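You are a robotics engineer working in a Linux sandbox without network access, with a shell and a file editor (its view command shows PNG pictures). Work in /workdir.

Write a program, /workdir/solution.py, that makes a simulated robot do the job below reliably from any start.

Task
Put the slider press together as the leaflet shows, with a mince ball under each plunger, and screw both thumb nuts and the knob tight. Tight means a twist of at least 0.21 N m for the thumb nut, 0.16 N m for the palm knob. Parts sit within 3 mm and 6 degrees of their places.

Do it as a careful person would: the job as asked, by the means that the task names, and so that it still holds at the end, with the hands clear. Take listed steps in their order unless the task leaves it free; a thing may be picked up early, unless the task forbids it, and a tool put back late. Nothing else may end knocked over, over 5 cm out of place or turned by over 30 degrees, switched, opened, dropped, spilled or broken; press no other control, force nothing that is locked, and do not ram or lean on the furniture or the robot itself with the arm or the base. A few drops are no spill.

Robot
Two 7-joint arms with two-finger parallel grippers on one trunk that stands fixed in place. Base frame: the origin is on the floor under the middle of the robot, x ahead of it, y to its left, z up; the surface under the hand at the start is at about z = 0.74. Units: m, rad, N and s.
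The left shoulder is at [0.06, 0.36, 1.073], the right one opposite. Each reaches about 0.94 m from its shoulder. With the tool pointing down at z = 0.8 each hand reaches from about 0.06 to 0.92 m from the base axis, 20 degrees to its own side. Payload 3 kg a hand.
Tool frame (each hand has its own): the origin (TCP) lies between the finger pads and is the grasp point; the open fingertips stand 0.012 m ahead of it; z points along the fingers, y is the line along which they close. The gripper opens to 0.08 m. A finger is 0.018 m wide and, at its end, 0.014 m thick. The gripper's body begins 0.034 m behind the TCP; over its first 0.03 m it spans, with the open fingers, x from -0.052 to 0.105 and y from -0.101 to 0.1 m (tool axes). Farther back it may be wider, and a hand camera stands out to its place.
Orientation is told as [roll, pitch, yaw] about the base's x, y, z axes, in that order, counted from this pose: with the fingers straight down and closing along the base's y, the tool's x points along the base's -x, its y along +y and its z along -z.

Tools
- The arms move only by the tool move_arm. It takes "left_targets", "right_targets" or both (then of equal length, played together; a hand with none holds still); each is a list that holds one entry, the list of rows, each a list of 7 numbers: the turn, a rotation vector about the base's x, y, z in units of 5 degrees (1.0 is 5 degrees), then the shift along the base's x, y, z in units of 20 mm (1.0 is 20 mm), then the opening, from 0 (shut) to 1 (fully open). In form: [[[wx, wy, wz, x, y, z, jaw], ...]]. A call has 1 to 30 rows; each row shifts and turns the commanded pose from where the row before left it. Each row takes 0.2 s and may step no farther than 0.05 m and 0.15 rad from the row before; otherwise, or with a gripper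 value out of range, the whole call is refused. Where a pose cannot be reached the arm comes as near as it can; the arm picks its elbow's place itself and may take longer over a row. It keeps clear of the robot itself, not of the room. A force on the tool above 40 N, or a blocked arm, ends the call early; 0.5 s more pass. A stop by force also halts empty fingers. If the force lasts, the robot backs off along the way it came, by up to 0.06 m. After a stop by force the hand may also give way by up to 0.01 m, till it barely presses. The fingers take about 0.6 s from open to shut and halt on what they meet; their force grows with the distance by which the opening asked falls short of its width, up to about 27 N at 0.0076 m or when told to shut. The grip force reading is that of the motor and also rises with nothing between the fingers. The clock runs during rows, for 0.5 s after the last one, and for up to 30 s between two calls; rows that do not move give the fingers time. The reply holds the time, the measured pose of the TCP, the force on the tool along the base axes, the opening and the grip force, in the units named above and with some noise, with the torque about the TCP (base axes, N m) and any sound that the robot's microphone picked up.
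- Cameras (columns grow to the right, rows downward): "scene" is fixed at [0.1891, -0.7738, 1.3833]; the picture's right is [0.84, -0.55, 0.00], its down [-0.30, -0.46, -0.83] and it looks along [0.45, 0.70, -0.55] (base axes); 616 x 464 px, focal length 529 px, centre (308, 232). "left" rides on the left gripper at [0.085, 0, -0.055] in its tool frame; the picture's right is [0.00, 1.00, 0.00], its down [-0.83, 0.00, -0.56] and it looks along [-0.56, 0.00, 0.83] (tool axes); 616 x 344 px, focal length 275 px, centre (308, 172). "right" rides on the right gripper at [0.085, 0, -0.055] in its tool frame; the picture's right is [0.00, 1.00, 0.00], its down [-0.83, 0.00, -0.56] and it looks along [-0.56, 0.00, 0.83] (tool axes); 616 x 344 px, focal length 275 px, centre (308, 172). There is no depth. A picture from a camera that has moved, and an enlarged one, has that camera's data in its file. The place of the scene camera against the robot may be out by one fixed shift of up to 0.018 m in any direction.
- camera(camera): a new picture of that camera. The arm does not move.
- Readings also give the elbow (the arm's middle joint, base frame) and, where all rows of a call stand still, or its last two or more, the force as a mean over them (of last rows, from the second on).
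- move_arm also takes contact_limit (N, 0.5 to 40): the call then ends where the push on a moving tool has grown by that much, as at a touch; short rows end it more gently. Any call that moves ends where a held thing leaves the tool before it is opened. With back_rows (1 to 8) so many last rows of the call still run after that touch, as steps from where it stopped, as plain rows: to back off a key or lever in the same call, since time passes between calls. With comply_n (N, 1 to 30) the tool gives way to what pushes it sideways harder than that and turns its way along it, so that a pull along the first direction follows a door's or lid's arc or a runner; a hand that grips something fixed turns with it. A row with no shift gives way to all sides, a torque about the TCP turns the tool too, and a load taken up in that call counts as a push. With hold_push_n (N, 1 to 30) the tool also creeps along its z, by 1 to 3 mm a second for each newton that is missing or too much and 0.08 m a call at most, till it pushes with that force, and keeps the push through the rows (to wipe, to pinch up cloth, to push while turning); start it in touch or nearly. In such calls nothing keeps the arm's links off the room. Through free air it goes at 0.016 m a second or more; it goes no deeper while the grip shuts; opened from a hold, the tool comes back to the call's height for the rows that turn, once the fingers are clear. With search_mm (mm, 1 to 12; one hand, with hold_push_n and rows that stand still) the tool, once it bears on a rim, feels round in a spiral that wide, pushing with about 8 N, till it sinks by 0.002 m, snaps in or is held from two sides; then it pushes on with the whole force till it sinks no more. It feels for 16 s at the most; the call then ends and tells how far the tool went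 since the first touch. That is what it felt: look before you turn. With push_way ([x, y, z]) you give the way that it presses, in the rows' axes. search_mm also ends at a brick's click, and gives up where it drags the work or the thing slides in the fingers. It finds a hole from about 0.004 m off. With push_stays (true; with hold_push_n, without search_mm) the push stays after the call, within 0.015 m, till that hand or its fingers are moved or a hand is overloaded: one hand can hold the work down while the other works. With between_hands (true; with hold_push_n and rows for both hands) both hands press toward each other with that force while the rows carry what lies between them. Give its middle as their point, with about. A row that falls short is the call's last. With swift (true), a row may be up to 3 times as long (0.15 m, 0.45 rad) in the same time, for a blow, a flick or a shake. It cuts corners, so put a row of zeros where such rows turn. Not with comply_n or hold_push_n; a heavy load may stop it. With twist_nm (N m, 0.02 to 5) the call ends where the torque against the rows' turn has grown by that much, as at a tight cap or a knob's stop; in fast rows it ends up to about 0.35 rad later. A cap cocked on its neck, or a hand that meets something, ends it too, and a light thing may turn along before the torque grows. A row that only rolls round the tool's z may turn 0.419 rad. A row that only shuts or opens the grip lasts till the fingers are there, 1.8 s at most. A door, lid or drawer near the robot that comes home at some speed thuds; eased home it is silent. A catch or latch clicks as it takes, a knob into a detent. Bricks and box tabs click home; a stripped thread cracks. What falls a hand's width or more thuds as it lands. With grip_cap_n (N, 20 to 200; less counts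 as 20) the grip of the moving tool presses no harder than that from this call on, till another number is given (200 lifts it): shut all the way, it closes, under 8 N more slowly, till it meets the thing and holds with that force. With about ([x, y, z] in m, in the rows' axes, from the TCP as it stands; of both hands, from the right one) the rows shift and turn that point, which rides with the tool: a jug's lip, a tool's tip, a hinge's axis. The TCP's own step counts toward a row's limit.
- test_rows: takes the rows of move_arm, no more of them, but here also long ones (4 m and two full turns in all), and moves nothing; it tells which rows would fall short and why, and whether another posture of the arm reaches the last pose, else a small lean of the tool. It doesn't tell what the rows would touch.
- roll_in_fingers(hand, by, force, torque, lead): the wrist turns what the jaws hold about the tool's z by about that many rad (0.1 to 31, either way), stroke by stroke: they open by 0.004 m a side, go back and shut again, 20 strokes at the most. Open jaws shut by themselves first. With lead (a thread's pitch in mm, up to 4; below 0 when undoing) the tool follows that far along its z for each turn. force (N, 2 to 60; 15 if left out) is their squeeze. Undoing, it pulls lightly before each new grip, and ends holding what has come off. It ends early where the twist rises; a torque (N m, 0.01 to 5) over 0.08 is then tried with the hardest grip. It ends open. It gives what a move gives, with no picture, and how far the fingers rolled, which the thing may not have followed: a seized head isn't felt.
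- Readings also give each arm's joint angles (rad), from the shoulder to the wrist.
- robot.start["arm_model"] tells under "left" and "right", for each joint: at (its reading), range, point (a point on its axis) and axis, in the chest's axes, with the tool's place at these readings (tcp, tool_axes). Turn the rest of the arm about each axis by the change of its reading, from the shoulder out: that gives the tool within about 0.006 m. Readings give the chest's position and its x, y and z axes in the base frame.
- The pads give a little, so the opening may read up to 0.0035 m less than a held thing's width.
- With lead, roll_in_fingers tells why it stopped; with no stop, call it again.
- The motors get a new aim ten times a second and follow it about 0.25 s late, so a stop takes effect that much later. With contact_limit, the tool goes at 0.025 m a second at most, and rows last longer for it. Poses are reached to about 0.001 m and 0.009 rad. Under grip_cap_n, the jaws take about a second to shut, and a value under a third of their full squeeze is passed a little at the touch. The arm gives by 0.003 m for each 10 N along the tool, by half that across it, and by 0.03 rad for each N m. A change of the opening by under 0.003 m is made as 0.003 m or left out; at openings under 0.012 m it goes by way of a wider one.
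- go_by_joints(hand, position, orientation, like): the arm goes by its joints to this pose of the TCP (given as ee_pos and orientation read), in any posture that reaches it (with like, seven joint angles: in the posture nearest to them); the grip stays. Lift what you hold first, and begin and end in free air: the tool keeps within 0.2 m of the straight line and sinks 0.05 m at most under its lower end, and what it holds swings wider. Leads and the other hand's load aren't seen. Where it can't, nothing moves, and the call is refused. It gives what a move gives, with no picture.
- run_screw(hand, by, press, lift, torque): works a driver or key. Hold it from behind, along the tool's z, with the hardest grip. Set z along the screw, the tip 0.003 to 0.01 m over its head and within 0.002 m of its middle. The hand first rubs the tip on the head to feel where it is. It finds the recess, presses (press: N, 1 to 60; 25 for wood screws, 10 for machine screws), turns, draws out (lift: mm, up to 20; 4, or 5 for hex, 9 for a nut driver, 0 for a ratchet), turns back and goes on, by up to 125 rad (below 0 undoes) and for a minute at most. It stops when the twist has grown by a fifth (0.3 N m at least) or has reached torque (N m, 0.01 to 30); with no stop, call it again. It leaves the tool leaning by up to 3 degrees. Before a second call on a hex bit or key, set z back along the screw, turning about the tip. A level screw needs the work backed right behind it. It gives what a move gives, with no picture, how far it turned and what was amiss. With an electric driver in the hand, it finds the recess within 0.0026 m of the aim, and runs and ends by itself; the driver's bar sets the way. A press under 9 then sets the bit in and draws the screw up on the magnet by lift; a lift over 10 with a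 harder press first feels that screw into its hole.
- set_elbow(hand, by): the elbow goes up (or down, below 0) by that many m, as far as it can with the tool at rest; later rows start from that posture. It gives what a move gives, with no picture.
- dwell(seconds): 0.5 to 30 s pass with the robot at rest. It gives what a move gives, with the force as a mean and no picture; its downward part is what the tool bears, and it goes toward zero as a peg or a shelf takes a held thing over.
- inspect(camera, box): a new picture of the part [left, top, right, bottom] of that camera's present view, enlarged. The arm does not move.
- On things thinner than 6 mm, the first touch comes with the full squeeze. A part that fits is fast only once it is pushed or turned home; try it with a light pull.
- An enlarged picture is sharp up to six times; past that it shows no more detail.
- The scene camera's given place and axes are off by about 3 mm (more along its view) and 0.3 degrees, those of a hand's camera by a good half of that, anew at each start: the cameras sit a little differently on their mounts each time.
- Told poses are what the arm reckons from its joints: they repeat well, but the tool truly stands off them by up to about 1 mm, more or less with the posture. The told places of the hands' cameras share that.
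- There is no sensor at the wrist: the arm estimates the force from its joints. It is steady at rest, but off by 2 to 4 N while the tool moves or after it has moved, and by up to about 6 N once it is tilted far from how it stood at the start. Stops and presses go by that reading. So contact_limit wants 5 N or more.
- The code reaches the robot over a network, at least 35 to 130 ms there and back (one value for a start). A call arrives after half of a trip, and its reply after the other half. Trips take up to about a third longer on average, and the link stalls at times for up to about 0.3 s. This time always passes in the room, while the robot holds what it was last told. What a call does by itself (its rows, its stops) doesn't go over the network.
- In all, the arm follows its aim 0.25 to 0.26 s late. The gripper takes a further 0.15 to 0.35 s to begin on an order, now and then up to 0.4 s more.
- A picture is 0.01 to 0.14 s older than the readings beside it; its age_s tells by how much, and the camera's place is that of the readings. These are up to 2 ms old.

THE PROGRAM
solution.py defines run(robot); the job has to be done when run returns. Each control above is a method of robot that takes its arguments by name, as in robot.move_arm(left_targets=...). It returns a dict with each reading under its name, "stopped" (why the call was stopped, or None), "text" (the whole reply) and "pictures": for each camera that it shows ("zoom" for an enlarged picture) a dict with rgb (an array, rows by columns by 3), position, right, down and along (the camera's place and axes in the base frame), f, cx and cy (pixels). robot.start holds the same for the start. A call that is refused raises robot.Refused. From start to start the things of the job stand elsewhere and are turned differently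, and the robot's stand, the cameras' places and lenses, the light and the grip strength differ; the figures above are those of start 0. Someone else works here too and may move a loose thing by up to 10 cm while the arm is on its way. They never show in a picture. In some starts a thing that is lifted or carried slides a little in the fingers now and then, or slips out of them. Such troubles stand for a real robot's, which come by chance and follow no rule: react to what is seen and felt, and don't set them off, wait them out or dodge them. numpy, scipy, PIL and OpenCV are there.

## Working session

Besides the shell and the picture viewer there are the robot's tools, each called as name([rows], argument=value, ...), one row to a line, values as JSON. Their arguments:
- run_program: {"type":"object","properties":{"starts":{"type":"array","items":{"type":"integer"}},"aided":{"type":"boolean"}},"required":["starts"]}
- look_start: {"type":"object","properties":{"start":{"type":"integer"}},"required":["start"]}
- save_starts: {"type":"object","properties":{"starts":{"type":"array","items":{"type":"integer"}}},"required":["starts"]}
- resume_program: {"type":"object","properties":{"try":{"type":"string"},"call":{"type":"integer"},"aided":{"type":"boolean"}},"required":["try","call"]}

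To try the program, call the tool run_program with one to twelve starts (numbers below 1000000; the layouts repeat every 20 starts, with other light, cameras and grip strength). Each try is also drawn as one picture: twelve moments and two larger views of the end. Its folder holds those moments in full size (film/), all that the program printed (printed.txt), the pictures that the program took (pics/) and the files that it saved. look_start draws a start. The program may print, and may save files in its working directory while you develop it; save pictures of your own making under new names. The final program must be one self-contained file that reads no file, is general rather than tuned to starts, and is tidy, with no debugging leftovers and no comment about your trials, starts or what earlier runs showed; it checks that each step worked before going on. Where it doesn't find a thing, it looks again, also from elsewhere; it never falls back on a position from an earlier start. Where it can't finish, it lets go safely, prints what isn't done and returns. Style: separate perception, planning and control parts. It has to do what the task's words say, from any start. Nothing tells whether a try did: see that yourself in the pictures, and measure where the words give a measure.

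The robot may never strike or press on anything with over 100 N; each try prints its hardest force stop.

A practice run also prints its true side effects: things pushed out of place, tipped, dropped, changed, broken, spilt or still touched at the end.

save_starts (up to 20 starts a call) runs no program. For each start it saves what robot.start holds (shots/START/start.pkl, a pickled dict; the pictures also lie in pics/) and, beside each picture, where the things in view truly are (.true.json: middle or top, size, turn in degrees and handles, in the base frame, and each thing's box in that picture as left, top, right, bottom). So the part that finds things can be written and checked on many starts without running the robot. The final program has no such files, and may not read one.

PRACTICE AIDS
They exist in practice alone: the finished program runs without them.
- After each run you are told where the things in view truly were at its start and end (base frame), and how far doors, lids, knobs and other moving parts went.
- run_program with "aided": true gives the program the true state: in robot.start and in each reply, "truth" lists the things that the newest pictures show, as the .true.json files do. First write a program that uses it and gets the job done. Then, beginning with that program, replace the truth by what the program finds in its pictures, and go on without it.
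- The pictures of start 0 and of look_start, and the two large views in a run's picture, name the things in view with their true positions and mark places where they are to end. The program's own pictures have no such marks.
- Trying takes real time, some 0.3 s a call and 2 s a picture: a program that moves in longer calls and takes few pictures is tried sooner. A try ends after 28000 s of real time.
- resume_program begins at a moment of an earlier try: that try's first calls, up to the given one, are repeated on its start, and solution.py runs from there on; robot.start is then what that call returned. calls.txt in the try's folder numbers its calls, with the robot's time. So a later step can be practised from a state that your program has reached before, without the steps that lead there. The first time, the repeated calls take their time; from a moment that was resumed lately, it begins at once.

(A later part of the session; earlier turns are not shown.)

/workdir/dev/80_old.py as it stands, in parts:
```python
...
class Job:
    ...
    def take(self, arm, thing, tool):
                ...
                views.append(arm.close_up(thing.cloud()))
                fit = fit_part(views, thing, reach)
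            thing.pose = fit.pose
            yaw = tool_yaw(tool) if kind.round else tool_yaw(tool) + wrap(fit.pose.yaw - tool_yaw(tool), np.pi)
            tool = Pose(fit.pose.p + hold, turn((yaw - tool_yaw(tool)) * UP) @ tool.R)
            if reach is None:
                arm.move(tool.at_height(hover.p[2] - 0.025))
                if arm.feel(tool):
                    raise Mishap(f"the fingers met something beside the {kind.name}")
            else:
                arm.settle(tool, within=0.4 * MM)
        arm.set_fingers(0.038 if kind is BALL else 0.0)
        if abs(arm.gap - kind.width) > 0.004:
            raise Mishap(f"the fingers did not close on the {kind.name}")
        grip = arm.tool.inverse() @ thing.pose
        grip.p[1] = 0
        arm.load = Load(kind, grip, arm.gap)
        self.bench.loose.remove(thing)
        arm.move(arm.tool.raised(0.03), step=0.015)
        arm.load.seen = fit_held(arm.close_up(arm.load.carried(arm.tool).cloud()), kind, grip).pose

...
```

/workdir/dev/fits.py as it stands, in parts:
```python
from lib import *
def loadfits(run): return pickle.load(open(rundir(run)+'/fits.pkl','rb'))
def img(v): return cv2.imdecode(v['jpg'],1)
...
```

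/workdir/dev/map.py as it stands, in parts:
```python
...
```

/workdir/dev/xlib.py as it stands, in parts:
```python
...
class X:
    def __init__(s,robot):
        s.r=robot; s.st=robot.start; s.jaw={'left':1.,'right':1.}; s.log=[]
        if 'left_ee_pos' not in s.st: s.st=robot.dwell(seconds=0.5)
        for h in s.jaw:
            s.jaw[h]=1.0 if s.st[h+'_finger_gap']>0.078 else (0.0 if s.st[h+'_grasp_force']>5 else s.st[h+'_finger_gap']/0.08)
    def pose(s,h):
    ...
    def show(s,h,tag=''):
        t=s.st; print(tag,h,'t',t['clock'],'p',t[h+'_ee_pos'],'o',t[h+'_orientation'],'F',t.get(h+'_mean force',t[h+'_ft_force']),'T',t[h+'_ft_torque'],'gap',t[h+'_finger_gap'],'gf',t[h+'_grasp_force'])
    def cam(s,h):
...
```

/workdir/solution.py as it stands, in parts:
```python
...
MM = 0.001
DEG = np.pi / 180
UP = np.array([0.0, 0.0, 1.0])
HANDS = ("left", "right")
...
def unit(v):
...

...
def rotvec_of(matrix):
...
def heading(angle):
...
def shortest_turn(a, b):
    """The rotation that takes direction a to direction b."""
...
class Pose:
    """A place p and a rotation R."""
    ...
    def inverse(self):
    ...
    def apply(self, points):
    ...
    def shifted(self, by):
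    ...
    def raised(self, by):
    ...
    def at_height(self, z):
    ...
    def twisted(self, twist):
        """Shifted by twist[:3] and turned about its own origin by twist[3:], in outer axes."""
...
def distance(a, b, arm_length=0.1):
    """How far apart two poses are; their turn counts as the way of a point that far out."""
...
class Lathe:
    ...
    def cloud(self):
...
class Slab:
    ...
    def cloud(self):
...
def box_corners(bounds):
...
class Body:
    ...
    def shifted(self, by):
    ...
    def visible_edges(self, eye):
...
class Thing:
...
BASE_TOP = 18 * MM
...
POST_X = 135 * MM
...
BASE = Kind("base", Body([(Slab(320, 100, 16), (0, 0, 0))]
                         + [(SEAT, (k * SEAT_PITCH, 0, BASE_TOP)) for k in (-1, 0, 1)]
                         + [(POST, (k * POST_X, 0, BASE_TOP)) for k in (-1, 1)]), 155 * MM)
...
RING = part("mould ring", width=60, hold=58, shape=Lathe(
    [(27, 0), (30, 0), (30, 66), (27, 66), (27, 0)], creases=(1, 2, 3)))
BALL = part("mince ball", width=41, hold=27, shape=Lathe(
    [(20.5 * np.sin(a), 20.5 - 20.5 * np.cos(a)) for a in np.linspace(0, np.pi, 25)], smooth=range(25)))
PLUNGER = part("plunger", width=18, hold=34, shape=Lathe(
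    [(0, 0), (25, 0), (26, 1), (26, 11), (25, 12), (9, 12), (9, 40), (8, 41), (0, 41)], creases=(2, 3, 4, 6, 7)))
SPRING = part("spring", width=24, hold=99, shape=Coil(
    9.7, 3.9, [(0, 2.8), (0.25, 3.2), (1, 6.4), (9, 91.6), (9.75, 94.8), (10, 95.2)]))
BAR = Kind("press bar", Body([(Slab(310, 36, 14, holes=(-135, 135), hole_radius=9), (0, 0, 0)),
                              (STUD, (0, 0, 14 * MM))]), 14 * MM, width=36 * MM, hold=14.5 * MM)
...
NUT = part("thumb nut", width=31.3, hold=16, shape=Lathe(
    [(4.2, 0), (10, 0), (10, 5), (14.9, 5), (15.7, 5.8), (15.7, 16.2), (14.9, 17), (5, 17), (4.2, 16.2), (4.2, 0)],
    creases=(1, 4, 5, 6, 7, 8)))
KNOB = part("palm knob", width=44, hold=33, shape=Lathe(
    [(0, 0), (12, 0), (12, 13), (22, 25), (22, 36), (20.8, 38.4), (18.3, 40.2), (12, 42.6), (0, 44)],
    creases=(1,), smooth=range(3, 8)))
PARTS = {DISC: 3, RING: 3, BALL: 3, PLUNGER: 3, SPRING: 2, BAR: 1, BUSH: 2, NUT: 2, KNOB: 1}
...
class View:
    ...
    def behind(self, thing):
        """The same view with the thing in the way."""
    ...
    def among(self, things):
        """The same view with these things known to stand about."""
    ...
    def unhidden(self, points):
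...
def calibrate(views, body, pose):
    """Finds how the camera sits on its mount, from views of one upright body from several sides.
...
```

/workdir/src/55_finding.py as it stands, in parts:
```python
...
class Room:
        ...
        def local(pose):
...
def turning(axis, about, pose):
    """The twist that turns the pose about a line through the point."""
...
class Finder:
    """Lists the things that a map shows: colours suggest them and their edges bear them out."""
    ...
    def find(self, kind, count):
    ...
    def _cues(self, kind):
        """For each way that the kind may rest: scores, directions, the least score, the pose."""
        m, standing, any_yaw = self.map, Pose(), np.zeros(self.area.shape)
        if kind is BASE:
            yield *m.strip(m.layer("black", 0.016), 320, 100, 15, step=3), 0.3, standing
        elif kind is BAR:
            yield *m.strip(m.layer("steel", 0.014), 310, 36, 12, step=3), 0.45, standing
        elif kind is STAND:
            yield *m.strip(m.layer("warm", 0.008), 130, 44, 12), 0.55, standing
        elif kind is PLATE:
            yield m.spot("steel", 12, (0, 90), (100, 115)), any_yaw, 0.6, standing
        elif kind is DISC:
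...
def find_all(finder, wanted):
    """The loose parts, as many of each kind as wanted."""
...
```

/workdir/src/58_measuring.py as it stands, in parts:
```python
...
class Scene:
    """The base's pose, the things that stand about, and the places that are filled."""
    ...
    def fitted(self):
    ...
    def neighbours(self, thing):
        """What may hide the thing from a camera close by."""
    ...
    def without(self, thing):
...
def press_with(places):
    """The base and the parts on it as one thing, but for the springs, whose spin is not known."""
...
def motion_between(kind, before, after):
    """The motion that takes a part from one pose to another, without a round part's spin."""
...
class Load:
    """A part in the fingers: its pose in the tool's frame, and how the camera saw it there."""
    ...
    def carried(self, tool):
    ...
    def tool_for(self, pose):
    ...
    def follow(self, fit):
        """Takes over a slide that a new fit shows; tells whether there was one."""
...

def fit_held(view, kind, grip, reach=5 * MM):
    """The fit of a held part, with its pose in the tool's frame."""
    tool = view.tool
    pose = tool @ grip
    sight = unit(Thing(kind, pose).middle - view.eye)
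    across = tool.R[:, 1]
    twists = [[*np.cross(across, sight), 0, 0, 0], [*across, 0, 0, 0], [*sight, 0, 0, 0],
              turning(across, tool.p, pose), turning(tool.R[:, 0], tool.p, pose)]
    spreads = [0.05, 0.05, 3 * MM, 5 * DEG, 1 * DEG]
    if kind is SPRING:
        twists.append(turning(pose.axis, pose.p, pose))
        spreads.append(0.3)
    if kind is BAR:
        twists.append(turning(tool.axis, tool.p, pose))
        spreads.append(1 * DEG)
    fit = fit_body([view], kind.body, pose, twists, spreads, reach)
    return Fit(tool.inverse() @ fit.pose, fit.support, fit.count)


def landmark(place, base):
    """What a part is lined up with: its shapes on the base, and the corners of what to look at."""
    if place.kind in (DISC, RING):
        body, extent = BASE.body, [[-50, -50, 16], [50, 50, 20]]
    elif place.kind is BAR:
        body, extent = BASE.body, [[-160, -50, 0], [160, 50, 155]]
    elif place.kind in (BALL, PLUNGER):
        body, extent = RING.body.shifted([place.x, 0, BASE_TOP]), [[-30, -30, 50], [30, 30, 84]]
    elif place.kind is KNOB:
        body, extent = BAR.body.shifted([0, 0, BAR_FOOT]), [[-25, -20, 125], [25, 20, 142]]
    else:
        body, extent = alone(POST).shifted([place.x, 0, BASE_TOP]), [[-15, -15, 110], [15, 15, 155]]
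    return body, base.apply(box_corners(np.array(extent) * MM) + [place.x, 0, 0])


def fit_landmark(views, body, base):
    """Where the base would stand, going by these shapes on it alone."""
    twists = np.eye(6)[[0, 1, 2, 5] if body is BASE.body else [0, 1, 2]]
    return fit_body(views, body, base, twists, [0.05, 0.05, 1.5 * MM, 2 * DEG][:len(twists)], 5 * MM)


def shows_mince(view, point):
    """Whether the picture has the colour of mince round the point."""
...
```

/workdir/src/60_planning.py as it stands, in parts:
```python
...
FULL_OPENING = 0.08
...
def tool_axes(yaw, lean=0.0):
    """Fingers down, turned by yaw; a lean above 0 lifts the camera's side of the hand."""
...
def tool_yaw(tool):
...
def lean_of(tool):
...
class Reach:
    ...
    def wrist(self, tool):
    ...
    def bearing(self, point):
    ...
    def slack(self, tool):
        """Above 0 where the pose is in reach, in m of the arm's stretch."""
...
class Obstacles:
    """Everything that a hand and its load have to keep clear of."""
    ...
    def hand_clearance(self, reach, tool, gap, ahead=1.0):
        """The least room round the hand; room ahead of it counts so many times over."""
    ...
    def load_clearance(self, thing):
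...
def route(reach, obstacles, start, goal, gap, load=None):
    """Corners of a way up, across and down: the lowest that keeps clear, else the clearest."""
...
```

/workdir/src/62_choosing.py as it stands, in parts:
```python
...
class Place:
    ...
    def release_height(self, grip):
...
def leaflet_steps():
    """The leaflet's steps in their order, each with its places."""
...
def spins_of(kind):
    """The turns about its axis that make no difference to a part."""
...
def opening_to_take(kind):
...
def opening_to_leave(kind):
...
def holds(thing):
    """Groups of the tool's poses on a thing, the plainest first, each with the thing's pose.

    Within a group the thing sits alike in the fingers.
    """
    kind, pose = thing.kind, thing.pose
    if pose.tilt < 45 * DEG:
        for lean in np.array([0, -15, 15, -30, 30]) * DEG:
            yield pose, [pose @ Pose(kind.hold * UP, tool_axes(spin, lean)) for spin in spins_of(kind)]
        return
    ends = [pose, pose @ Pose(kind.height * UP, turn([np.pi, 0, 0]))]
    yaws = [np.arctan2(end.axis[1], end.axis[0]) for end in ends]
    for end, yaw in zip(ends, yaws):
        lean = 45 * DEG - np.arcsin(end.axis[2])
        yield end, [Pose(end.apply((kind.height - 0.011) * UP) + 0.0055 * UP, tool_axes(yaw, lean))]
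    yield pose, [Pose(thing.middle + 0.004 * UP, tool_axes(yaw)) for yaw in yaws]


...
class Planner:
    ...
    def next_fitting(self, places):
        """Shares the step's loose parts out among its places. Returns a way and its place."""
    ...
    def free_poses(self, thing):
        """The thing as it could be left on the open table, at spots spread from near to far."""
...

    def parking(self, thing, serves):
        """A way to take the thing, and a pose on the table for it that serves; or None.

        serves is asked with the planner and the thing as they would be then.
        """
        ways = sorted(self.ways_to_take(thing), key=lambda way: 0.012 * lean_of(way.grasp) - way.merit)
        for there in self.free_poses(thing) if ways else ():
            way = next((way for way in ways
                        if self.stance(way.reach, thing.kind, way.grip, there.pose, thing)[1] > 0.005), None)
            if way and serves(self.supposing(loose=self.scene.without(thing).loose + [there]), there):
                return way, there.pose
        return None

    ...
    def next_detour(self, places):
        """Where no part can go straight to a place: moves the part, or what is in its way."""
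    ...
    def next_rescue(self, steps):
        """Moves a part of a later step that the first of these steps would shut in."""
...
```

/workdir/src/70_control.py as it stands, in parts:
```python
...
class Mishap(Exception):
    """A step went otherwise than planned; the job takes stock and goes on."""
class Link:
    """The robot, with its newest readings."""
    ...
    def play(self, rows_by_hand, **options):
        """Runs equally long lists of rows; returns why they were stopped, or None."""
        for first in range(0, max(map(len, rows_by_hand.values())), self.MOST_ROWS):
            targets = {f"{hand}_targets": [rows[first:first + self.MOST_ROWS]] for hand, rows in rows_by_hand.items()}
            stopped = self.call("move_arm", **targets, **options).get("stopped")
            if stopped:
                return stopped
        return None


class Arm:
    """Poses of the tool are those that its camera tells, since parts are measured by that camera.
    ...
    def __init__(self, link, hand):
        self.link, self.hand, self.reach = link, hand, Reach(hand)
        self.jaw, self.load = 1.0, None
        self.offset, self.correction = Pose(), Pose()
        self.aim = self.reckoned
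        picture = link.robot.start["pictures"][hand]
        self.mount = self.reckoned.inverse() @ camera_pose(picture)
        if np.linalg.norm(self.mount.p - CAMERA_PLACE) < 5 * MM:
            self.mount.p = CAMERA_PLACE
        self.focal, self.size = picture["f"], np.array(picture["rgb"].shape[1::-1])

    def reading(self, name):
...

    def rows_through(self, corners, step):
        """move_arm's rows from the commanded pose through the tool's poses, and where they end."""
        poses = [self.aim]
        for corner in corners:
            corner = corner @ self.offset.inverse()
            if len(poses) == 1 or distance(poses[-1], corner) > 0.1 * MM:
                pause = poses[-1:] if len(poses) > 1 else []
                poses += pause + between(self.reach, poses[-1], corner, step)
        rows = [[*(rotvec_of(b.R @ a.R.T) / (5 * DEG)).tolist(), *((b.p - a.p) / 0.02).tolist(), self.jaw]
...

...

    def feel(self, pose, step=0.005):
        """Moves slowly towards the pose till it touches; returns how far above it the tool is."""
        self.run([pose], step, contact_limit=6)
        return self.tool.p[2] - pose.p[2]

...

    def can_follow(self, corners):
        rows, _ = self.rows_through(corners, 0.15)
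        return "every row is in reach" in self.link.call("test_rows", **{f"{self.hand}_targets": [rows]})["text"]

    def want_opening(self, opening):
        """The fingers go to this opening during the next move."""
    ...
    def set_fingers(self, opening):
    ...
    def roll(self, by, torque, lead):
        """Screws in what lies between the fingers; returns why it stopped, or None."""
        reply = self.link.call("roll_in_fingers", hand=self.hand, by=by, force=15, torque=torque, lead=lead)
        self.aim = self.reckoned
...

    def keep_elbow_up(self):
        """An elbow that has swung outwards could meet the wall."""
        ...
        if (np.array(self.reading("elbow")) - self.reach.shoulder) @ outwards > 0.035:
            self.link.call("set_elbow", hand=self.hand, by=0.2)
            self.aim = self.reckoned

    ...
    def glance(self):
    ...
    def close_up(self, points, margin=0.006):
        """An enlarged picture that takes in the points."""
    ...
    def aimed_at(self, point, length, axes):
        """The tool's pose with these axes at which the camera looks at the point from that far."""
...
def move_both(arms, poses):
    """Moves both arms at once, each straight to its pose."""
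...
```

```bash
cd /workdir && python3 - <<'E'
def sub(f,a,b):
    s=open(f).read(); assert s.count(a)==1,(f,a,s.count(a)); open(f,'w').write(s.replace(a,b))
f='src/62_choosing.py'
sub(f,"yield pose, [pose @ Pose(kind.hold * UP, tool_axes(spin, lean)) for spin in spins_of(kind)]",
"""point = (kind.hold + 0.004 * abs(np.sin(lean))) * UP
            yield pose, [pose @ Pose(point, tool_axes(spin, lean)) for spin in spins_of(kind)]""")
sub(f,"there.pose, thing)[1] > 0.005)","there.pose, thing)[1] > 0.004)")
f='src/58_measuring.py'
s=open(f).read(); i=s.index('def fit_held'); j=s.index('def landmark')
s=s[:i]+'''def fit_held(view, kind, grip, may_have_slid=True):
    """The fit of a held part, with its pose in the tool's frame.

    One picture tells the part's distance and pitch less well, so they are only fitted for a slide.
    """
    tool = view.tool
    pose = tool @ grip
    sight = unit(Thing(kind, pose).middle - view.eye)
    across = tool.R[:, 1]
    free = [([*np.cross(across, sight), 0, 0, 0], 0.05), ([*across, 0, 0, 0], 0.05),
            (turning(tool.R[:, 0], tool.p, pose), 1 * DEG)]
    if may_have_slid:
        free += [([*sight, 0, 0, 0], 3 * MM), (turning(across, tool.p, pose), 5 * DEG)]
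    if kind is SPRING:
        free.append((turning(pose.axis, pose.p, pose), 0.3))
    if kind is BAR:
        free.append((turning(tool.axis, tool.p, pose), 1 * DEG))
    fit = fit_body([view], kind.body, pose, *zip(*free), reach=(5 if may_have_slid else 2.5) * MM)
    return replace(fit, pose=tool.inverse() @ fit.pose)


'''+s[j:]
s=s.replace("[:len(twists)], 5 * MM)","[:len(twists)], 6 * MM)")
open(f,'w').write(s)
f='src/70_control.py'
s=open(f).read(); i=s.index('    def feel'); j=s.index('    def can_follow')
s=s[:i]+'''    def feel_down(self, z, step=0.005):
        """Lowers the tool slowly to this height or till it touches; returns how far above it is."""
        self.run([(self.aim @ self.offset).raised(z - self.tool.p[2])], step, contact_limit=6)
        return self.tool.p[2] - z

    def line_up(self, pose, drop=0.002, arm_length=0.02, tries=5):
        """Comes onto the upright line through the pose more exactly than one move does.

        Each try makes up for the last one's miss, and goes a little lower to keep the joints moving.
        """
        goal = pose.raised(tries * drop)
        self.move(goal.raised(2 * drop), goal, step=0.015)
        for _ in range(tries):
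            if distance(self.tool.at_height(goal.p[2]), goal, arm_length) < 0.4 * MM:
                break
            miss = np.concatenate([goal.p - self.tool.p, rotvec_of(goal.R @ self.tool.R.T)])
            goal = goal.raised(-drop)
            self.move((self.aim @ self.offset).twisted(0.8 * miss).raised(-drop), step=0.015)

'''+s[j:]
open(f,'w').write(s)
E
cat > src/75_looking.py <<'E'


# ======================================================================================
# Control: looking the table over
# ======================================================================================

def sweep(arms, variant):
    """Pictures of the whole table from both hands; each variant looks from other places."""
    ahead, aside, yaw = [(0.0, 0.0, 0.0), (0.07, -0.05, 25.0), (0.03, 0.04, -25.0)][variant % 3]
    axes, views = tool_axes(yaw * DEG, 10 * DEG), []
    for sides, xs in (((0.36, -0.12), (0.55, 0.40, 0.26)), ((0.12, -0.42), (0.26, 0.40, 0.55))):
        for x in xs:
            eyes = [np.array([x + ahead, y + aside, 1.16]) for y in sides]
            move_both(arms, [arm.aimed_at(eye, 0, axes) for arm, eye in zip(arms, eyes)])
            views += [arm.glance() for arm in arms]
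    move_both(arms, [arm.reach.rest for arm in arms])
    return views


def calibrate_camera(arm, base):
    """Looks at the base from several sides to find how the hand's camera sits."""
    extent = base.apply(box_corners(np.array([[-0.12, -0.05, 0], [0.12, 0.05, 0.02]])))
    views = []
    for yaw, lean, length in ((-55, 0, 0.29), (0, 0, 0.29), (55, 0, 0.29), (0, 25, 0.29), (0, 0, 0.42)):
        arm.move(arm.aimed_at(base.apply(BASE_TOP * UP), length, tool_axes(yaw * DEG, lean * DEG)))
        views.append(arm.close_up(extent))
    arm.move(arm.reach.rest)
    correction, fit = calibrate(views, BASE.body, base)
    if fit.support < 0.4:
        raise Mishap(f"the {arm.hand} camera could not be calibrated on the base")
    arm.correction, arm.calibrated = correction, True


def survey(arms, room, done, variant):
    """Looks the table over and returns the scene."""
    views = sweep(arms, variant)
    for _ in range(2):
        finder = Finder(views, room)
        bases = finder.find(press_with(done), 1)
        if not bases:
            raise Mishap("the base was not found")
        fresh = [arm for arm in arms if not arm.calibrated]
        if not fresh:
            break
        for arm in fresh:
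            calibrate_camera(arm, bases[0].pose)
        for view in views:
            view.camera = view.told @ arms[HANDS.index(view.hand)].correction
    wanted = {kind: count - sum(place.kind is kind for place in done) for kind, count in PARTS.items()}
    return Scene(finder.room, bases[0].pose, finder.props, find_all(finder, wanted), done)
E
sed -i 's/        if kind is BASE:/        if kind.name == BASE.name:/' src/55_finding.py
sed -i 's/self.offset, self.correction = Pose(), Pose()/self.offset, self.correction, self.calibrated = Pose(), Pose(), False/' src/70_control.py
cat > src/80_handling.py <<'E'


# ======================================================================================
# Control: taking a part, putting it down and fitting it
# ======================================================================================

BALL_OPENING = 0.038
THREADS = {NUT: (1.25, 0.32), KNOB: (1.25, 0.25)}  # pitch in mm, and the twist to stop at


class Handler:
    """Handles parts with one hand at a time, and keeps the scene up to date with that."""

    def __init__(self, arms, scene):
        self.arms, self.scene = arms, scene

    def planner(self):
        return Planner(self.scene, [arm.reach for arm in self.arms])

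    def travel(self, arm, goal, opening=None):
        """Sends the other hand to rest, and this one over everything to the goal."""
        obstacles = Obstacles(self.scene)
        for other in self.arms:
            if other is not arm and distance(other.tool, other.reach.rest) > 0.02:
                other.move(*route(other.reach, obstacles, other.tool, other.reach.rest, other.gap, other.load))
                other.keep_elbow_up()
        corners = route(arm.reach, obstacles, arm.tool, goal, max(arm.gap, opening or 0), arm.load)
        if not arm.can_follow(corners):
            arm.reach.failed.append(goal)
            raise Mishap(f"the {arm.hand} arm cannot follow its way")
        if opening:
            arm.want_opening(opening)
        arm.move(*corners)
        arm.keep_elbow_up()

    def look_from(self, arm, spots, points, opening=None, margin=0.012):
        """Close pictures of the points from the tool's poses, lifted as far as they need be."""
        obstacles, gap = Obstacles(self.scene), opening or arm.gap

        def is_clear(tool):
            room = arm.load and obstacles.load_clearance(arm.load.carried(tool))
            return min(obstacles.hand_clearance(arm.reach, tool, gap), 1 if room is None else room) > 0.008

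        spots = [spot for spot in spots if arm.reach.slack(spot) > 0] or spots[:1]
        rise = next((rise for rise in np.arange(0, 0.16, 0.01)
                     if len(spots) == 1 or all(is_clear(spot.raised(rise)) for spot in spots)), 0.16)
        self.travel(arm, spots[0].raised(rise), opening)
        views = []
        for spot in spots:
            if views:
                arm.move(spot.raised(rise), step=0.025)
            view = arm.close_up(points, margin)
            views.append(view.behind(arm.load.carried(view.tool)) if arm.load else view)
        return views

    def refit(self, thing, views, grasp, reach, spins=1):
        """Measures a thing anew; returns the grasp moved along with it."""
        around = self.scene.neighbours(thing)
        fit = fit_part([view.among(around) for view in views], thing, reach, spins=spins)
        if fit.support < 0.4:
            raise Mishap(f"the {thing.kind.name} is not where it was")
        motion, thing.pose = motion_between(thing.kind, thing.pose, fit.pose), fit.pose
        return motion @ grasp

    def take(self, way):
        """Takes the thing and lifts it a little; returns the arm."""
        arm, thing, kind = self.arms[HANDS.index(way.reach.hand)], way.thing, way.thing.kind
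        thing.pose = way.pose
        top = max(thing.cloud()[:, 2].max(), way.grasp.p[2])
        hover = way.grasp.at_height(top + 0.05)
        spots = either_side(hover, 0.03) if kind is SPRING else [hover]
        views = self.look_from(arm, spots, thing.cloud(), opening_to_take(kind), margin=0.015)
        grasp = self.refit(thing, views, way.grasp, 8 * MM, spins=12)
        arm.move(grasp.at_height(arm.tool.p[2]), grasp.at_height(top + 0.02), step=0.02)
        if arm.feel_down(grasp.p[2]) > 3 * MM:
            raise Mishap(f"the fingers met something beside the {kind.name}")
        grasp = self.refit(thing, views + [arm.close_up(thing.cloud())], grasp, 4 * MM)
        if distance(arm.tool, grasp, 0.02) > 1.3 * MM:
            arm.line_up(grasp, drop=0, tries=1)
        self.grip(arm, thing)
        arm.move(arm.tool.raised(0.02), step=0.01)
        return arm

    def grip(self, arm, thing):
        kind = thing.kind
        arm.set_fingers(BALL_OPENING if kind is BALL else 0.0)
        if not -(2.3 if kind is BALL else 4) * MM < arm.gap - kind.width < 3 * MM:
            arm.set_fingers(opening_to_take(kind))
            raise Mishap(f"the fingers did not close on the {kind.name}")
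        view = arm.close_up(thing.cloud())
        grip = fit_held(view, kind, view.tool.inverse() @ thing.pose, may_have_slid=False).pose
        arm.load = Load(kind, grip, arm.gap, fit_held(view, kind, grip))
        self.scene.loose = self.scene.without(thing).loose

    def watch_load(self, arm):
        """Checks that the part is still in the fingers, and follows it where it has slid."""
        load = arm.load
        for _ in range(3):
            if not arm.holds_load():
                raise Mishap(f"the {load.kind.name} slipped out of the fingers")
            fit = fit_held(arm.close_up(load.carried(arm.tool).cloud(), margin=0.01), load.kind, load.seen.pose)
            if not load.follow(fit):
                return

    def let_go(self, arm):
        """Opens the fingers and lifts them off the part; returns the part as it was left."""
        thing = arm.load.carried(arm.tool)
        arm.set_fingers(opening_to_leave(thing.kind))
        arm.load = None
        arm.move(arm.tool.at_height(max(thing.cloud()[:, 2].max(), arm.tool.p[2]) + 0.035), step=0.015)
        return thing

    def put_down(self, arm, pose):
        """Leaves the part on the table."""
        load = arm.load
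        stance, _ = self.planner().stance(arm.reach, load.kind, load.grip, pose)
        if stance is None:
            raise Mishap(f"there is no room to put the {load.kind.name} down")
        pose = stance @ load.grip
        self.travel(arm, stance.raised(0.025))
        self.watch_load(arm)
        arm.move(load.tool_for(pose.raised(0.015)), step=0.01)
        if arm.feel_down(load.tool_for(pose).p[2] - (0 if load.kind is BALL else 2.5 * MM), step=0.003) > 6 * MM:
            arm.move(stance.raised(0.04), step=0.015)
            raise Mishap(f"something is in the way of the {load.kind.name}")
        thing = self.let_go(arm)
        self.scene.loose.append(thing)
        self.refit(thing, [arm.close_up(thing.cloud(), margin=0.015)], stance, 8 * MM, spins=12)

    def locate(self, arm, place, tool):
        """Measures from close by what the part has to be lined up with."""
        scene, wide = self.scene, place.mouth < 0.1
        body, extent = landmark(place, scene.base)
        spots = [tool.raised(0.04), tool] if wide else either_side(tool, 0.035)
        own = {BALL: RING, PLUNGER: RING, KNOB: BAR}.get(place.kind)
        around = [thing for thing in scene.fitted()
                  if thing.kind is not own or np.linalg.norm((thing.pose.p - place.pose(scene.base).p)[:2]) > 0.02]
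        views = self.look_from(arm, spots, extent, margin=0.008)
        fit = fit_landmark([view.among(around) for view in views], body, scene.base)
        if fit.support < 0.35:
            raise Mishap(f"the place for the {place.kind.name} is not where it was")
        scene.base = fit.pose

    def insert(self, arm, place):
        """Brings the part to its place and lowers it till it is home."""
        scene, load, kind = self.scene, arm.load, place.kind
        end = place.pose(scene.base, place.release_height(load.grip))
        stance, _ = self.planner().stance(arm.reach, kind, load.grip, end)
        if stance is None:
            raise Mishap(f"there is no room to fit the {kind.name}")
        spin = (scene.base.inverse() @ stance @ load.grip).yaw

        def tool_at(height, nudge=(0, 0)):
            return load.tool_for(place.pose(scene.base, height, spin).shifted([*nudge, 0]))

        for attempt, nudge in enumerate(np.array([(0, 0), (0, 0), (1, 0), (-1, 0), (0, 1), (0, -1)]) * 1.2 * MM):
            if attempt < 2:
                self.locate(arm, place, tool_at(place.mouth + 0.022))
            self.watch_load(arm)
            arm.line_up(tool_at(place.mouth + 0.003, nudge))
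            if kind is BAR and arm.feel_down(tool_at(place.stop + 0.018).p[2]) < 2.5 * MM:
                arm.line_up(tool_at(place.stop + 0.002), arm_length=POST_X)
            if arm.feel_down(tool_at(place.release_height(load.grip)).p[2]) < 2.5 * MM:
                return
            arm.move(arm.tool.at_height(tool_at(place.mouth + 0.017).p[2]), step=0.01)
        raise Mishap(f"the {kind.name} does not go into its place")

    def screw_tight(self, arm, place):
        """Turns the nut or knob that stands on its thread till it is tight."""
        kind = place.kind
        pitch, twist = THREADS[kind]
        foot = arm.load.carried(arm.tool).pose.p[2]
        centred = Pose(place.pose(self.scene.base).p, tool_axes(tool_yaw(arm.tool))).at_height(foot + kind.hold)
        if distance(arm.tool, centred, 0.02) > 1.2 * MM:
            arm.set_fingers(opening_to_leave(kind))
            arm.line_up(centred, drop=0)
        why = None
        for _ in range(6):
            why = why or arm.roll(31, twist, pitch)
        arm.load.grip = arm.tool.inverse() @ place.pose(self.scene.base)
        if "torque asked for" not in str(why):
            self.let_go(arm)
            raise Mishap(f"the {kind.name} did not come tight: {why}")

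    def seated(self, arm, place, thing):
        """Whether a picture shows the part in its place; the thing's pose is brought up to date."""
        scene, kind = self.scene, place.kind
        thing.pose = place.pose(scene.base, spin=(scene.base.inverse() @ thing.pose).yaw)
        view = arm.close_up(thing.cloud(), margin=0.008).among(scene.neighbours(thing))
        if kind is BALL:
            if not shows_mince(view, thing.pose.apply(kind.height * UP)):
                raise Mishap("no ball shows in the ring")
            return True
        fit = fit_part([view], thing, 5 * MM, spins=12, tilt=3 * DEG)
        if fit.support < 0.35:
            raise Mishap(f"the {kind.name} does not show in its place")
        middle, thing.pose = thing.middle, fit.pose
        return np.linalg.norm(thing.middle - middle) < 3 * MM and thing.pose.tilt < 5 * DEG

    def fit(self, way, place):
        arm = self.take(way)
        self.insert(arm, place)
        if place.kind in THREADS:
            self.screw_tight(arm, place)
        self.seated(arm, place, self.let_go(arm))
        self.scene.done.append(place)
E
cat >> src/60_planning.py <<'E'


def either_side(tool, by):
    return [tool.shifted(side * by * tool.R[:, 1]) for side in (1, -1)]
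E
cat > src/90_job.py <<'E'


# ======================================================================================
# The job
# ======================================================================================

class Job:
    MOST_MOVES, MOST_MISHAPS_IN_A_ROW = 90, 5

    def __init__(self, robot):
        link = Link(robot)
        self.arms = [Arm(link, hand) for hand in HANDS]
        self.steps, self.done = leaflet_steps(), []
        self.handler, self.surveys = None, 0

    def steps_left(self):
        return [left for step in self.steps if (left := [place for place in step if place not in self.done])]

    def free_hands(self):
        """Puts down what a hand still holds, and takes both hands up out of the way."""
        for arm in self.arms:
            if arm.load and not arm.holds_load():
                arm.load = None
            if arm.load:
                arm.move(arm.tool.raised(0.02), step=0.01)
                self.handler.put_down(arm, self.handler.planner().spot_for(arm.reach, arm.load, arm.tool))
            if distance(arm.tool, arm.reach.rest) > 0.02 and self.handler:
                arm.move(*route(arm.reach, Obstacles(self.handler.scene), arm.tool, arm.reach.rest, arm.gap))

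    def take_stock(self):
        self.free_hands()
        for arm in self.arms:
            arm.want_opening(FULL_OPENING)
        self.surveys += 1
        room = self.handler and self.handler.scene.room
        self.handler = Handler(self.arms, survey(self.arms, room, self.done, self.surveys - 1))

    def advance(self):
        """Fits the next part, or moves one so that the work can go on."""
        handler, steps = self.handler, self.steps_left()
        planner, kind = handler.planner(), steps[0][0].kind
        if not any(thing.kind is kind for thing in handler.scene.loose):
            raise Mishap(f"no {kind.name} was found")
        move = planner.next_rescue(steps)
        if not move and (fitting := planner.next_fitting(steps[0])):
            handler.fit(*fitting)
        elif move := move or planner.next_detour(steps[0]):
            way, pose = move
            handler.put_down(handler.take(way), pose)
        else:
            raise Mishap(f"no hand can bring a {kind.name} to its place")

    def work(self):
        mishaps, in_doubt = 0, True
        for _ in range(self.MOST_MOVES):
            if not self.steps_left() or mishaps >= self.MOST_MISHAPS_IN_A_ROW:
                return
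            try:
                if in_doubt:
                    self.take_stock()
                filled, in_doubt = len(self.done), False
                self.advance()
                mishaps *= len(self.done) == filled
            except Mishap as mishap:
                print(f"Looking again: {mishap}.")
                mishaps, in_doubt = mishaps + 1, True


def run(robot):
    job = Job(robot)
    job.work()
    try:
        job.free_hands()
    except Mishap as mishap:
        print(f"The hands are not at rest: {mishap}.")
    missing = [f"{len(step)} x {step[0].kind.name}" for step in job.steps_left()]
    print("Not fitted: " + ", ".join(missing) if missing else "The press is put together.")
E
python3 - <<'E'
def sub(f,a,b):
    s=open(f).read(); assert s.count(a)==1,(f,a,s.count(a)); open(f,'w').write(s.replace(a,b))
sub('/workdir/src/70_control.py','''    def rows_through(''','''    def holds_load(self):
        return abs(self.gap - self.load.gap) < (1.4 if self.load.kind is BALL else 5) * MM

    def rows_through(''')
sub('/workdir/src/62_choosing.py','''    def parking(self''','''    def spot_for(self, reach, load, tool):
        """The nearest pose on the table in which the hand can leave what it holds, or None."""
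        return next((there.pose for there in self.free_poses(load.carried(tool))
                     if self.stance(reach, load.kind, load.grip, there.pose)[1] > 0.004), None)

    def parking(self''')
sub('/workdir/src/80_handling.py','''        stance, _ = self.planner().stance(arm.reach, load.kind, load.grip, pose)
''','''        stance = pose and self.planner().stance(arm.reach, load.kind, load.grip, pose)[0]
''')
E
cat > dev/trace.py <<'E'


# ---- dev tracing (not part of the final program) ----
import pickle, traceback, re, time
np.set_printoptions(precision=1, suppress=True, linewidth=200)
_T = dict(n=0, clock=0, views=[], fits=[], truth={}, surveys=[])
_log = open('trace.txt', 'w')
def T(*a): print('[%d %.0f]' % (_T['n'], _T['clock']), *a, file=_log, flush=True)
def _mm(v): return np.asarray(v) / MM
def _sh(t): return t.kind.name.split()[-1]
_call = Link.call
def _spy_call(self, name, **k):
    r = _call(self, name, **k); _T['n'] += 1; _T['clock'] = r.get('clock', _T['clock'])
    if r.get('truth'): _T['truth'] = r['truth']
    h = k.get('hand') or ('left' if 'left_targets' in k else 'right')
    heard = [l for l in r['text'].split('\n') if l.startswith('heard')]
    why = re.sub(r'; the commanded pose.*', '', r.get('stopped') or '').replace('the force on the tool changed by as much as was asked', 'TOUCH')
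    if name == 'move_arm' and (why or heard or 'contact_limit' in k or (len(k[h + '_targets'][0]) == 1 and not any(k[h + '_targets'][0][0][:6]))) or name in ('roll_in_fingers', 'dwell', 'set_elbow'):
        T('   ', name[:4], h[0], _mm(r[h + '_ee_pos']) - [0, 0, 740], 'F', np.array(r[h + '_ft_force']), 'Tz%.2f' % r[h + '_ft_torque'][2], 'gap%.1f gf%.0f' % (r[h + '_finger_gap'] / MM, r[h + '_grasp_force']), why, *heard,
          *[l for l in r['text'].split('\n') if l.startswith(('fingers', 'strokes'))])
    if name == 'test_rows' and 'every row is in reach' not in r['text']: T('    TEST', r['text'][:400].replace('\n', ' | '))
    return r
Link.call = _spy_call
_fb = fit_body
def fit_body(views, body, pose, *a, **k):
    f = _fb(views, body, pose, *a, **k); f.dbg = (views, body, pose); return f
def _note(tag, f, name, pose=None):
    if not _T.get('on') or not f.dbg[0]: return
    views, body, start = f.dbg; pose = pose or f.pose; Rt = views[-1].tool.R
    T('    fit#%d' % len(_T['fits']), tag, name, 'sup%.2f n%d' % (f.support, f.count), 'd', _mm((pose.p - start.p) @ Rt), 'rot', rotvec_of(shortest_turn(start.axis, pose.axis) if 'spring' in name else pose.R @ start.R.T) @ Rt / DEG)
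    _T['fits'].append(dict(name=tag + ' ' + name, call=_T['n'], start=(start.p, start.R), end=(pose.p, pose.R), views=[_keep(v) for v in views],
                           pts=[(lambda p: p[v.unhidden(p)])(pose.apply(body.visible_edges(pose.local(v.eye))[0])).astype(np.float32) for v in views]))
def replace(o, _r=replace, **k):
    n = _r(o, **k)
    if hasattr(o, 'dbg'): n.dbg = o.dbg
    return n
_fp, _fh, _fl = fit_part, fit_held, fit_landmark
def fit_part(v, t, *a, **k): f = _fp(v, t, *a, **k); _note('part', f, _sh(t)); return f
def fit_held(v, kind, *a, **k): f = _fh(v, kind, *a, **k); _note('held', f, kind.name.split()[-1], v.tool @ f.pose); return f
def fit_landmark(*a, **k): f = _fl(*a, **k); _note('mark', f, ''); return f
def _pack(v): return dict(jpg=cv2.imencode('.jpg', v.rgb, [cv2.IMWRITE_JPEG_QUALITY, 95])[1], cam=(v.camera.p, v.camera.R), f=v.f, centre=v.centre, tool=(v.tool.p, v.tool.R), hand=v.hand, cov=np.packbits(v.covered), call=_T['n'])
def _keep(v):
    for i, (r, _) in enumerate(_T['views']):
        if r is v.rgb: return i
    _T['views'].append((v.rgb, _pack(v)))
    return len(_T['views']) - 1
def _wrap(cls, name, before=None, after=None):
    old = getattr(cls, name) if cls else globals()[name]
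    def new(*a, **k):
        if before: before(*a, **k)
        r = old(*a, **k)
        if after: after(r, *a, **k)
        return r
    setattr(cls, name, new) if cls else globals().update({name: new})
def _sv(s, arms, room, done, *a, **k):
    _T['on'] = True
    miss = {q.name.split()[-1]: n - sum(t.kind is q for t in s.loose + s.fitted()) for q, n in PARTS.items()}
    T('SURVEY base', _mm(s.base.p), '%.1f' % (s.base.yaw / DEG), 'missing', {a: b for a, b in miss.items() if b}, [(_sh(t), _mm(t.middle), round(t.pose.tilt / DEG)) for t in s.loose if t.pose.tilt > .1])
    _T['surveys'].append(dict(views=[_pack(v) for v in _T['sweep']], truth=_T['sweep_truth'], done=[(p.kind.name, p.x) for p in done], loose=[(t.kind.name, t.pose.p, t.pose.R) for t in s.loose], base=(s.base.p, s.base.R)))
_wrap(None, 'survey', lambda *a, **k: _T.update(on=False, sweep_truth=[]), _sv)
_wrap(None, 'sweep', None, lambda r, *a, **k: _T.update(sweep=r))
_wrap(Arm, 'glance', None, lambda r, *a: _T.get('on') or _T['sweep_truth'].extend(_T['truth']))
def _true(name, p):
    c = [t for t in _T['truth'] if t['name'].split()[-1] == name.split()[-1]]
    if not c: return ''
    t = min(c, key=lambda t: np.linalg.norm(t['centre'] - p)); return 'true-%s tilt%s' % (_mm(t['centre'] - p), t['tilt'])
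_wrap(Handler, 'take', lambda h, w: T('TAKE', _sh(w.thing), w.reach.hand, _mm(w.pose.p), 'yaw%.0f lean%.0f' % (tool_yaw(w.grasp) / DEG, lean_of(w.grasp) / DEG)))
_wrap(Handler, 'insert', lambda h, arm, p: T('INSERT', _sh(p), p.x))
_wrap(Handler, 'put_down', lambda h, arm, p: T('PUTDOWN', _sh(arm.load), p and _mm(p.p)))
_wrap(Handler, 'seated', None, lambda r, h, arm, p, t: T('    SEATED' if r else '    ASTRAY', _sh(p), _mm(h.scene.base.local(t.middle) - [p.x, 0, p.foot + p.kind.height / 2]), 'tilt%.1f' % (t.pose.tilt / DEG), _true(p.kind.name, Thing(p.kind, p.pose(h.scene.base)).middle)))
_wrap(Load, 'follow', None, lambda r, l, f: r and T('    SLID', _mm(l.grip.p), 'tilt%.1f' % (180 - l.grip.tilt / DEG)))
_wrap(Arm, 'line_up', lambda *a, **k: _T.update(n0=_T['n']), lambda r, a, pose, **k: T('    lineup', _T['n'] - _T['n0'], _mm(a.tool.p - pose.p), rotvec_of(a.tool.R @ pose.R.T) / DEG, 'yaw%.0f' % (tool_yaw(pose) / DEG)))
_wrap(Arm, 'feel_down', lambda a, *x, **k: _T.update(p0=a.tool.p), lambda r, a, *x, **k: T('    feel short%.1f drift' % (r / MM), _mm(a.tool.p - _T['p0'])))
_wrap(Arm, 'keep_elbow_up', lambda a: (lambda o: o > 0.03 and T('    elbow out', _mm(a.reading('elbow')), '%.3f' % o))((np.array(a.reading('elbow')) - a.reach.shoulder) @ (a.reach.side * np.cross(UP, heading(a.reach.bearing(a.reach.wrist(a.tool)))))))
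_init = Mishap.__init__
def _mis(self, *a): T('MISHAP', *a); _init(self, *a)
Mishap.__init__ = _mis
_run = run
def run(robot):
    try: _run(robot)
    except Exception: T(traceback.format_exc()); print('CRASH', traceback.format_exc()[-300:])
    finally:
        T('END'); pickle.dump(dict(views=[v for _, v in _T['views']], fits=_T['fits'], surveys=_T['surveys']), open('fits.pkl', 'wb'))
E
dev/build.sh; python3 -m pyflakes solution.py 2>/dev/null | head
```

```text
2037 solution.py
```

run_program(starts=[0], aided=true)

```text
start 0: the program ran to its end; ended at 552 s after 429 calls; force stops 0; side effects: none; picture: runs/009_start0/film.png
truly, at the start (base frame, m): press base middle [0.583, -0.089, 0.817], turned -89.0 degrees; lifter disc middle [0.37, -0.113, 0.746], turned -137.0 degrees; mould ring middle [0.701, -0.091, 0.773], turned 113.0 degrees; mince ball middle [0.393, -0.319, 0.76], turned -161.0 degrees; plunger middle [0.638, 0.255, 0.761], turned -70.0 degrees; lifter disc middle [0.408, 0.423, 0.746], turned 173.0 degrees; mould ring middle [0.614, 0.141, 0.773], turned -178.0 degrees; mince ball middle [0.571, -0.452, 0.766], turned -55.0 degrees; plunger middle [0.687, 0.111, 0.761], turned 86.0 degrees; lifter disc middle [0.423, 0.311, 0.746], turned 36.0 degrees; mould ring middle [0.754, 0.254, 0.773], turned -163.0 degrees; mince ball middle [0.708, -0.216, 0.76], turned 104.0 degrees; plunger middle [0.665, 0.379, 0.761], turned -107.0 degrees; press bar middle [0.452, -0.042, 0.753], turned -86.0 degrees; press spring middle [0.759, -0.438, 0.789], turned -14.0 degrees; guide bush middle [0.47, -0.262, 0.75], turned -72.0 degrees
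truly, at the end (base frame, m): press base middle [0.583, -0.089, 0.817], turned -89.0 degrees; mould ring middle [0.583, -0.169, 0.791], turned 151.0 degrees; plunger middle [0.582, -0.089, 0.831], turned -100.0 degrees; mould ring middle [0.582, -0.008, 0.791], turned 175.0 degrees; mince ball middle [0.583, -0.169, 0.79], turned 13.0 degrees; plunger middle [0.687, 0.111, 0.761], turned 86.0 degrees; mould ring middle [0.583, -0.089, 0.791], turned 168.0 degrees; plunger middle [0.582, -0.009, 0.831], turned -167.0 degrees; press bar middle [0.448, 0.292, 0.753], turned -56.0 degrees; press spring middle [0.759, -0.438, 0.789], turned -14.0 degrees; guide bush middle [0.47, -0.262, 0.75], turned -72.0 degrees; press spring middle [0.639, -0.39, 0.797], turned 165.0 degrees; guide bush middle [0.431, 0.215, 0.75], turned -32.0 degrees; thumb nut middle [0.378, 0.028, 0.748], turned 57.0 degrees; thumb nut middle [0.371, 0.095, 0.748], turned 147.0 degrees; palm knob middle [0.356, -0.225, 0.761], turned 67.0 degrees
Looking again: the right arm cannot follow its way.
Looking again: the right arm cannot follow its way.
Looking again: the right arm cannot follow its way.
Looking again: the right arm cannot follow its way.
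Looking again: the right arm cannot follow its way.
Not fitted: 1 x plunger, 2 x spring, 1 x press bar, 2 x guide bush, 2 x thumb nut, 1 x palm knob
```

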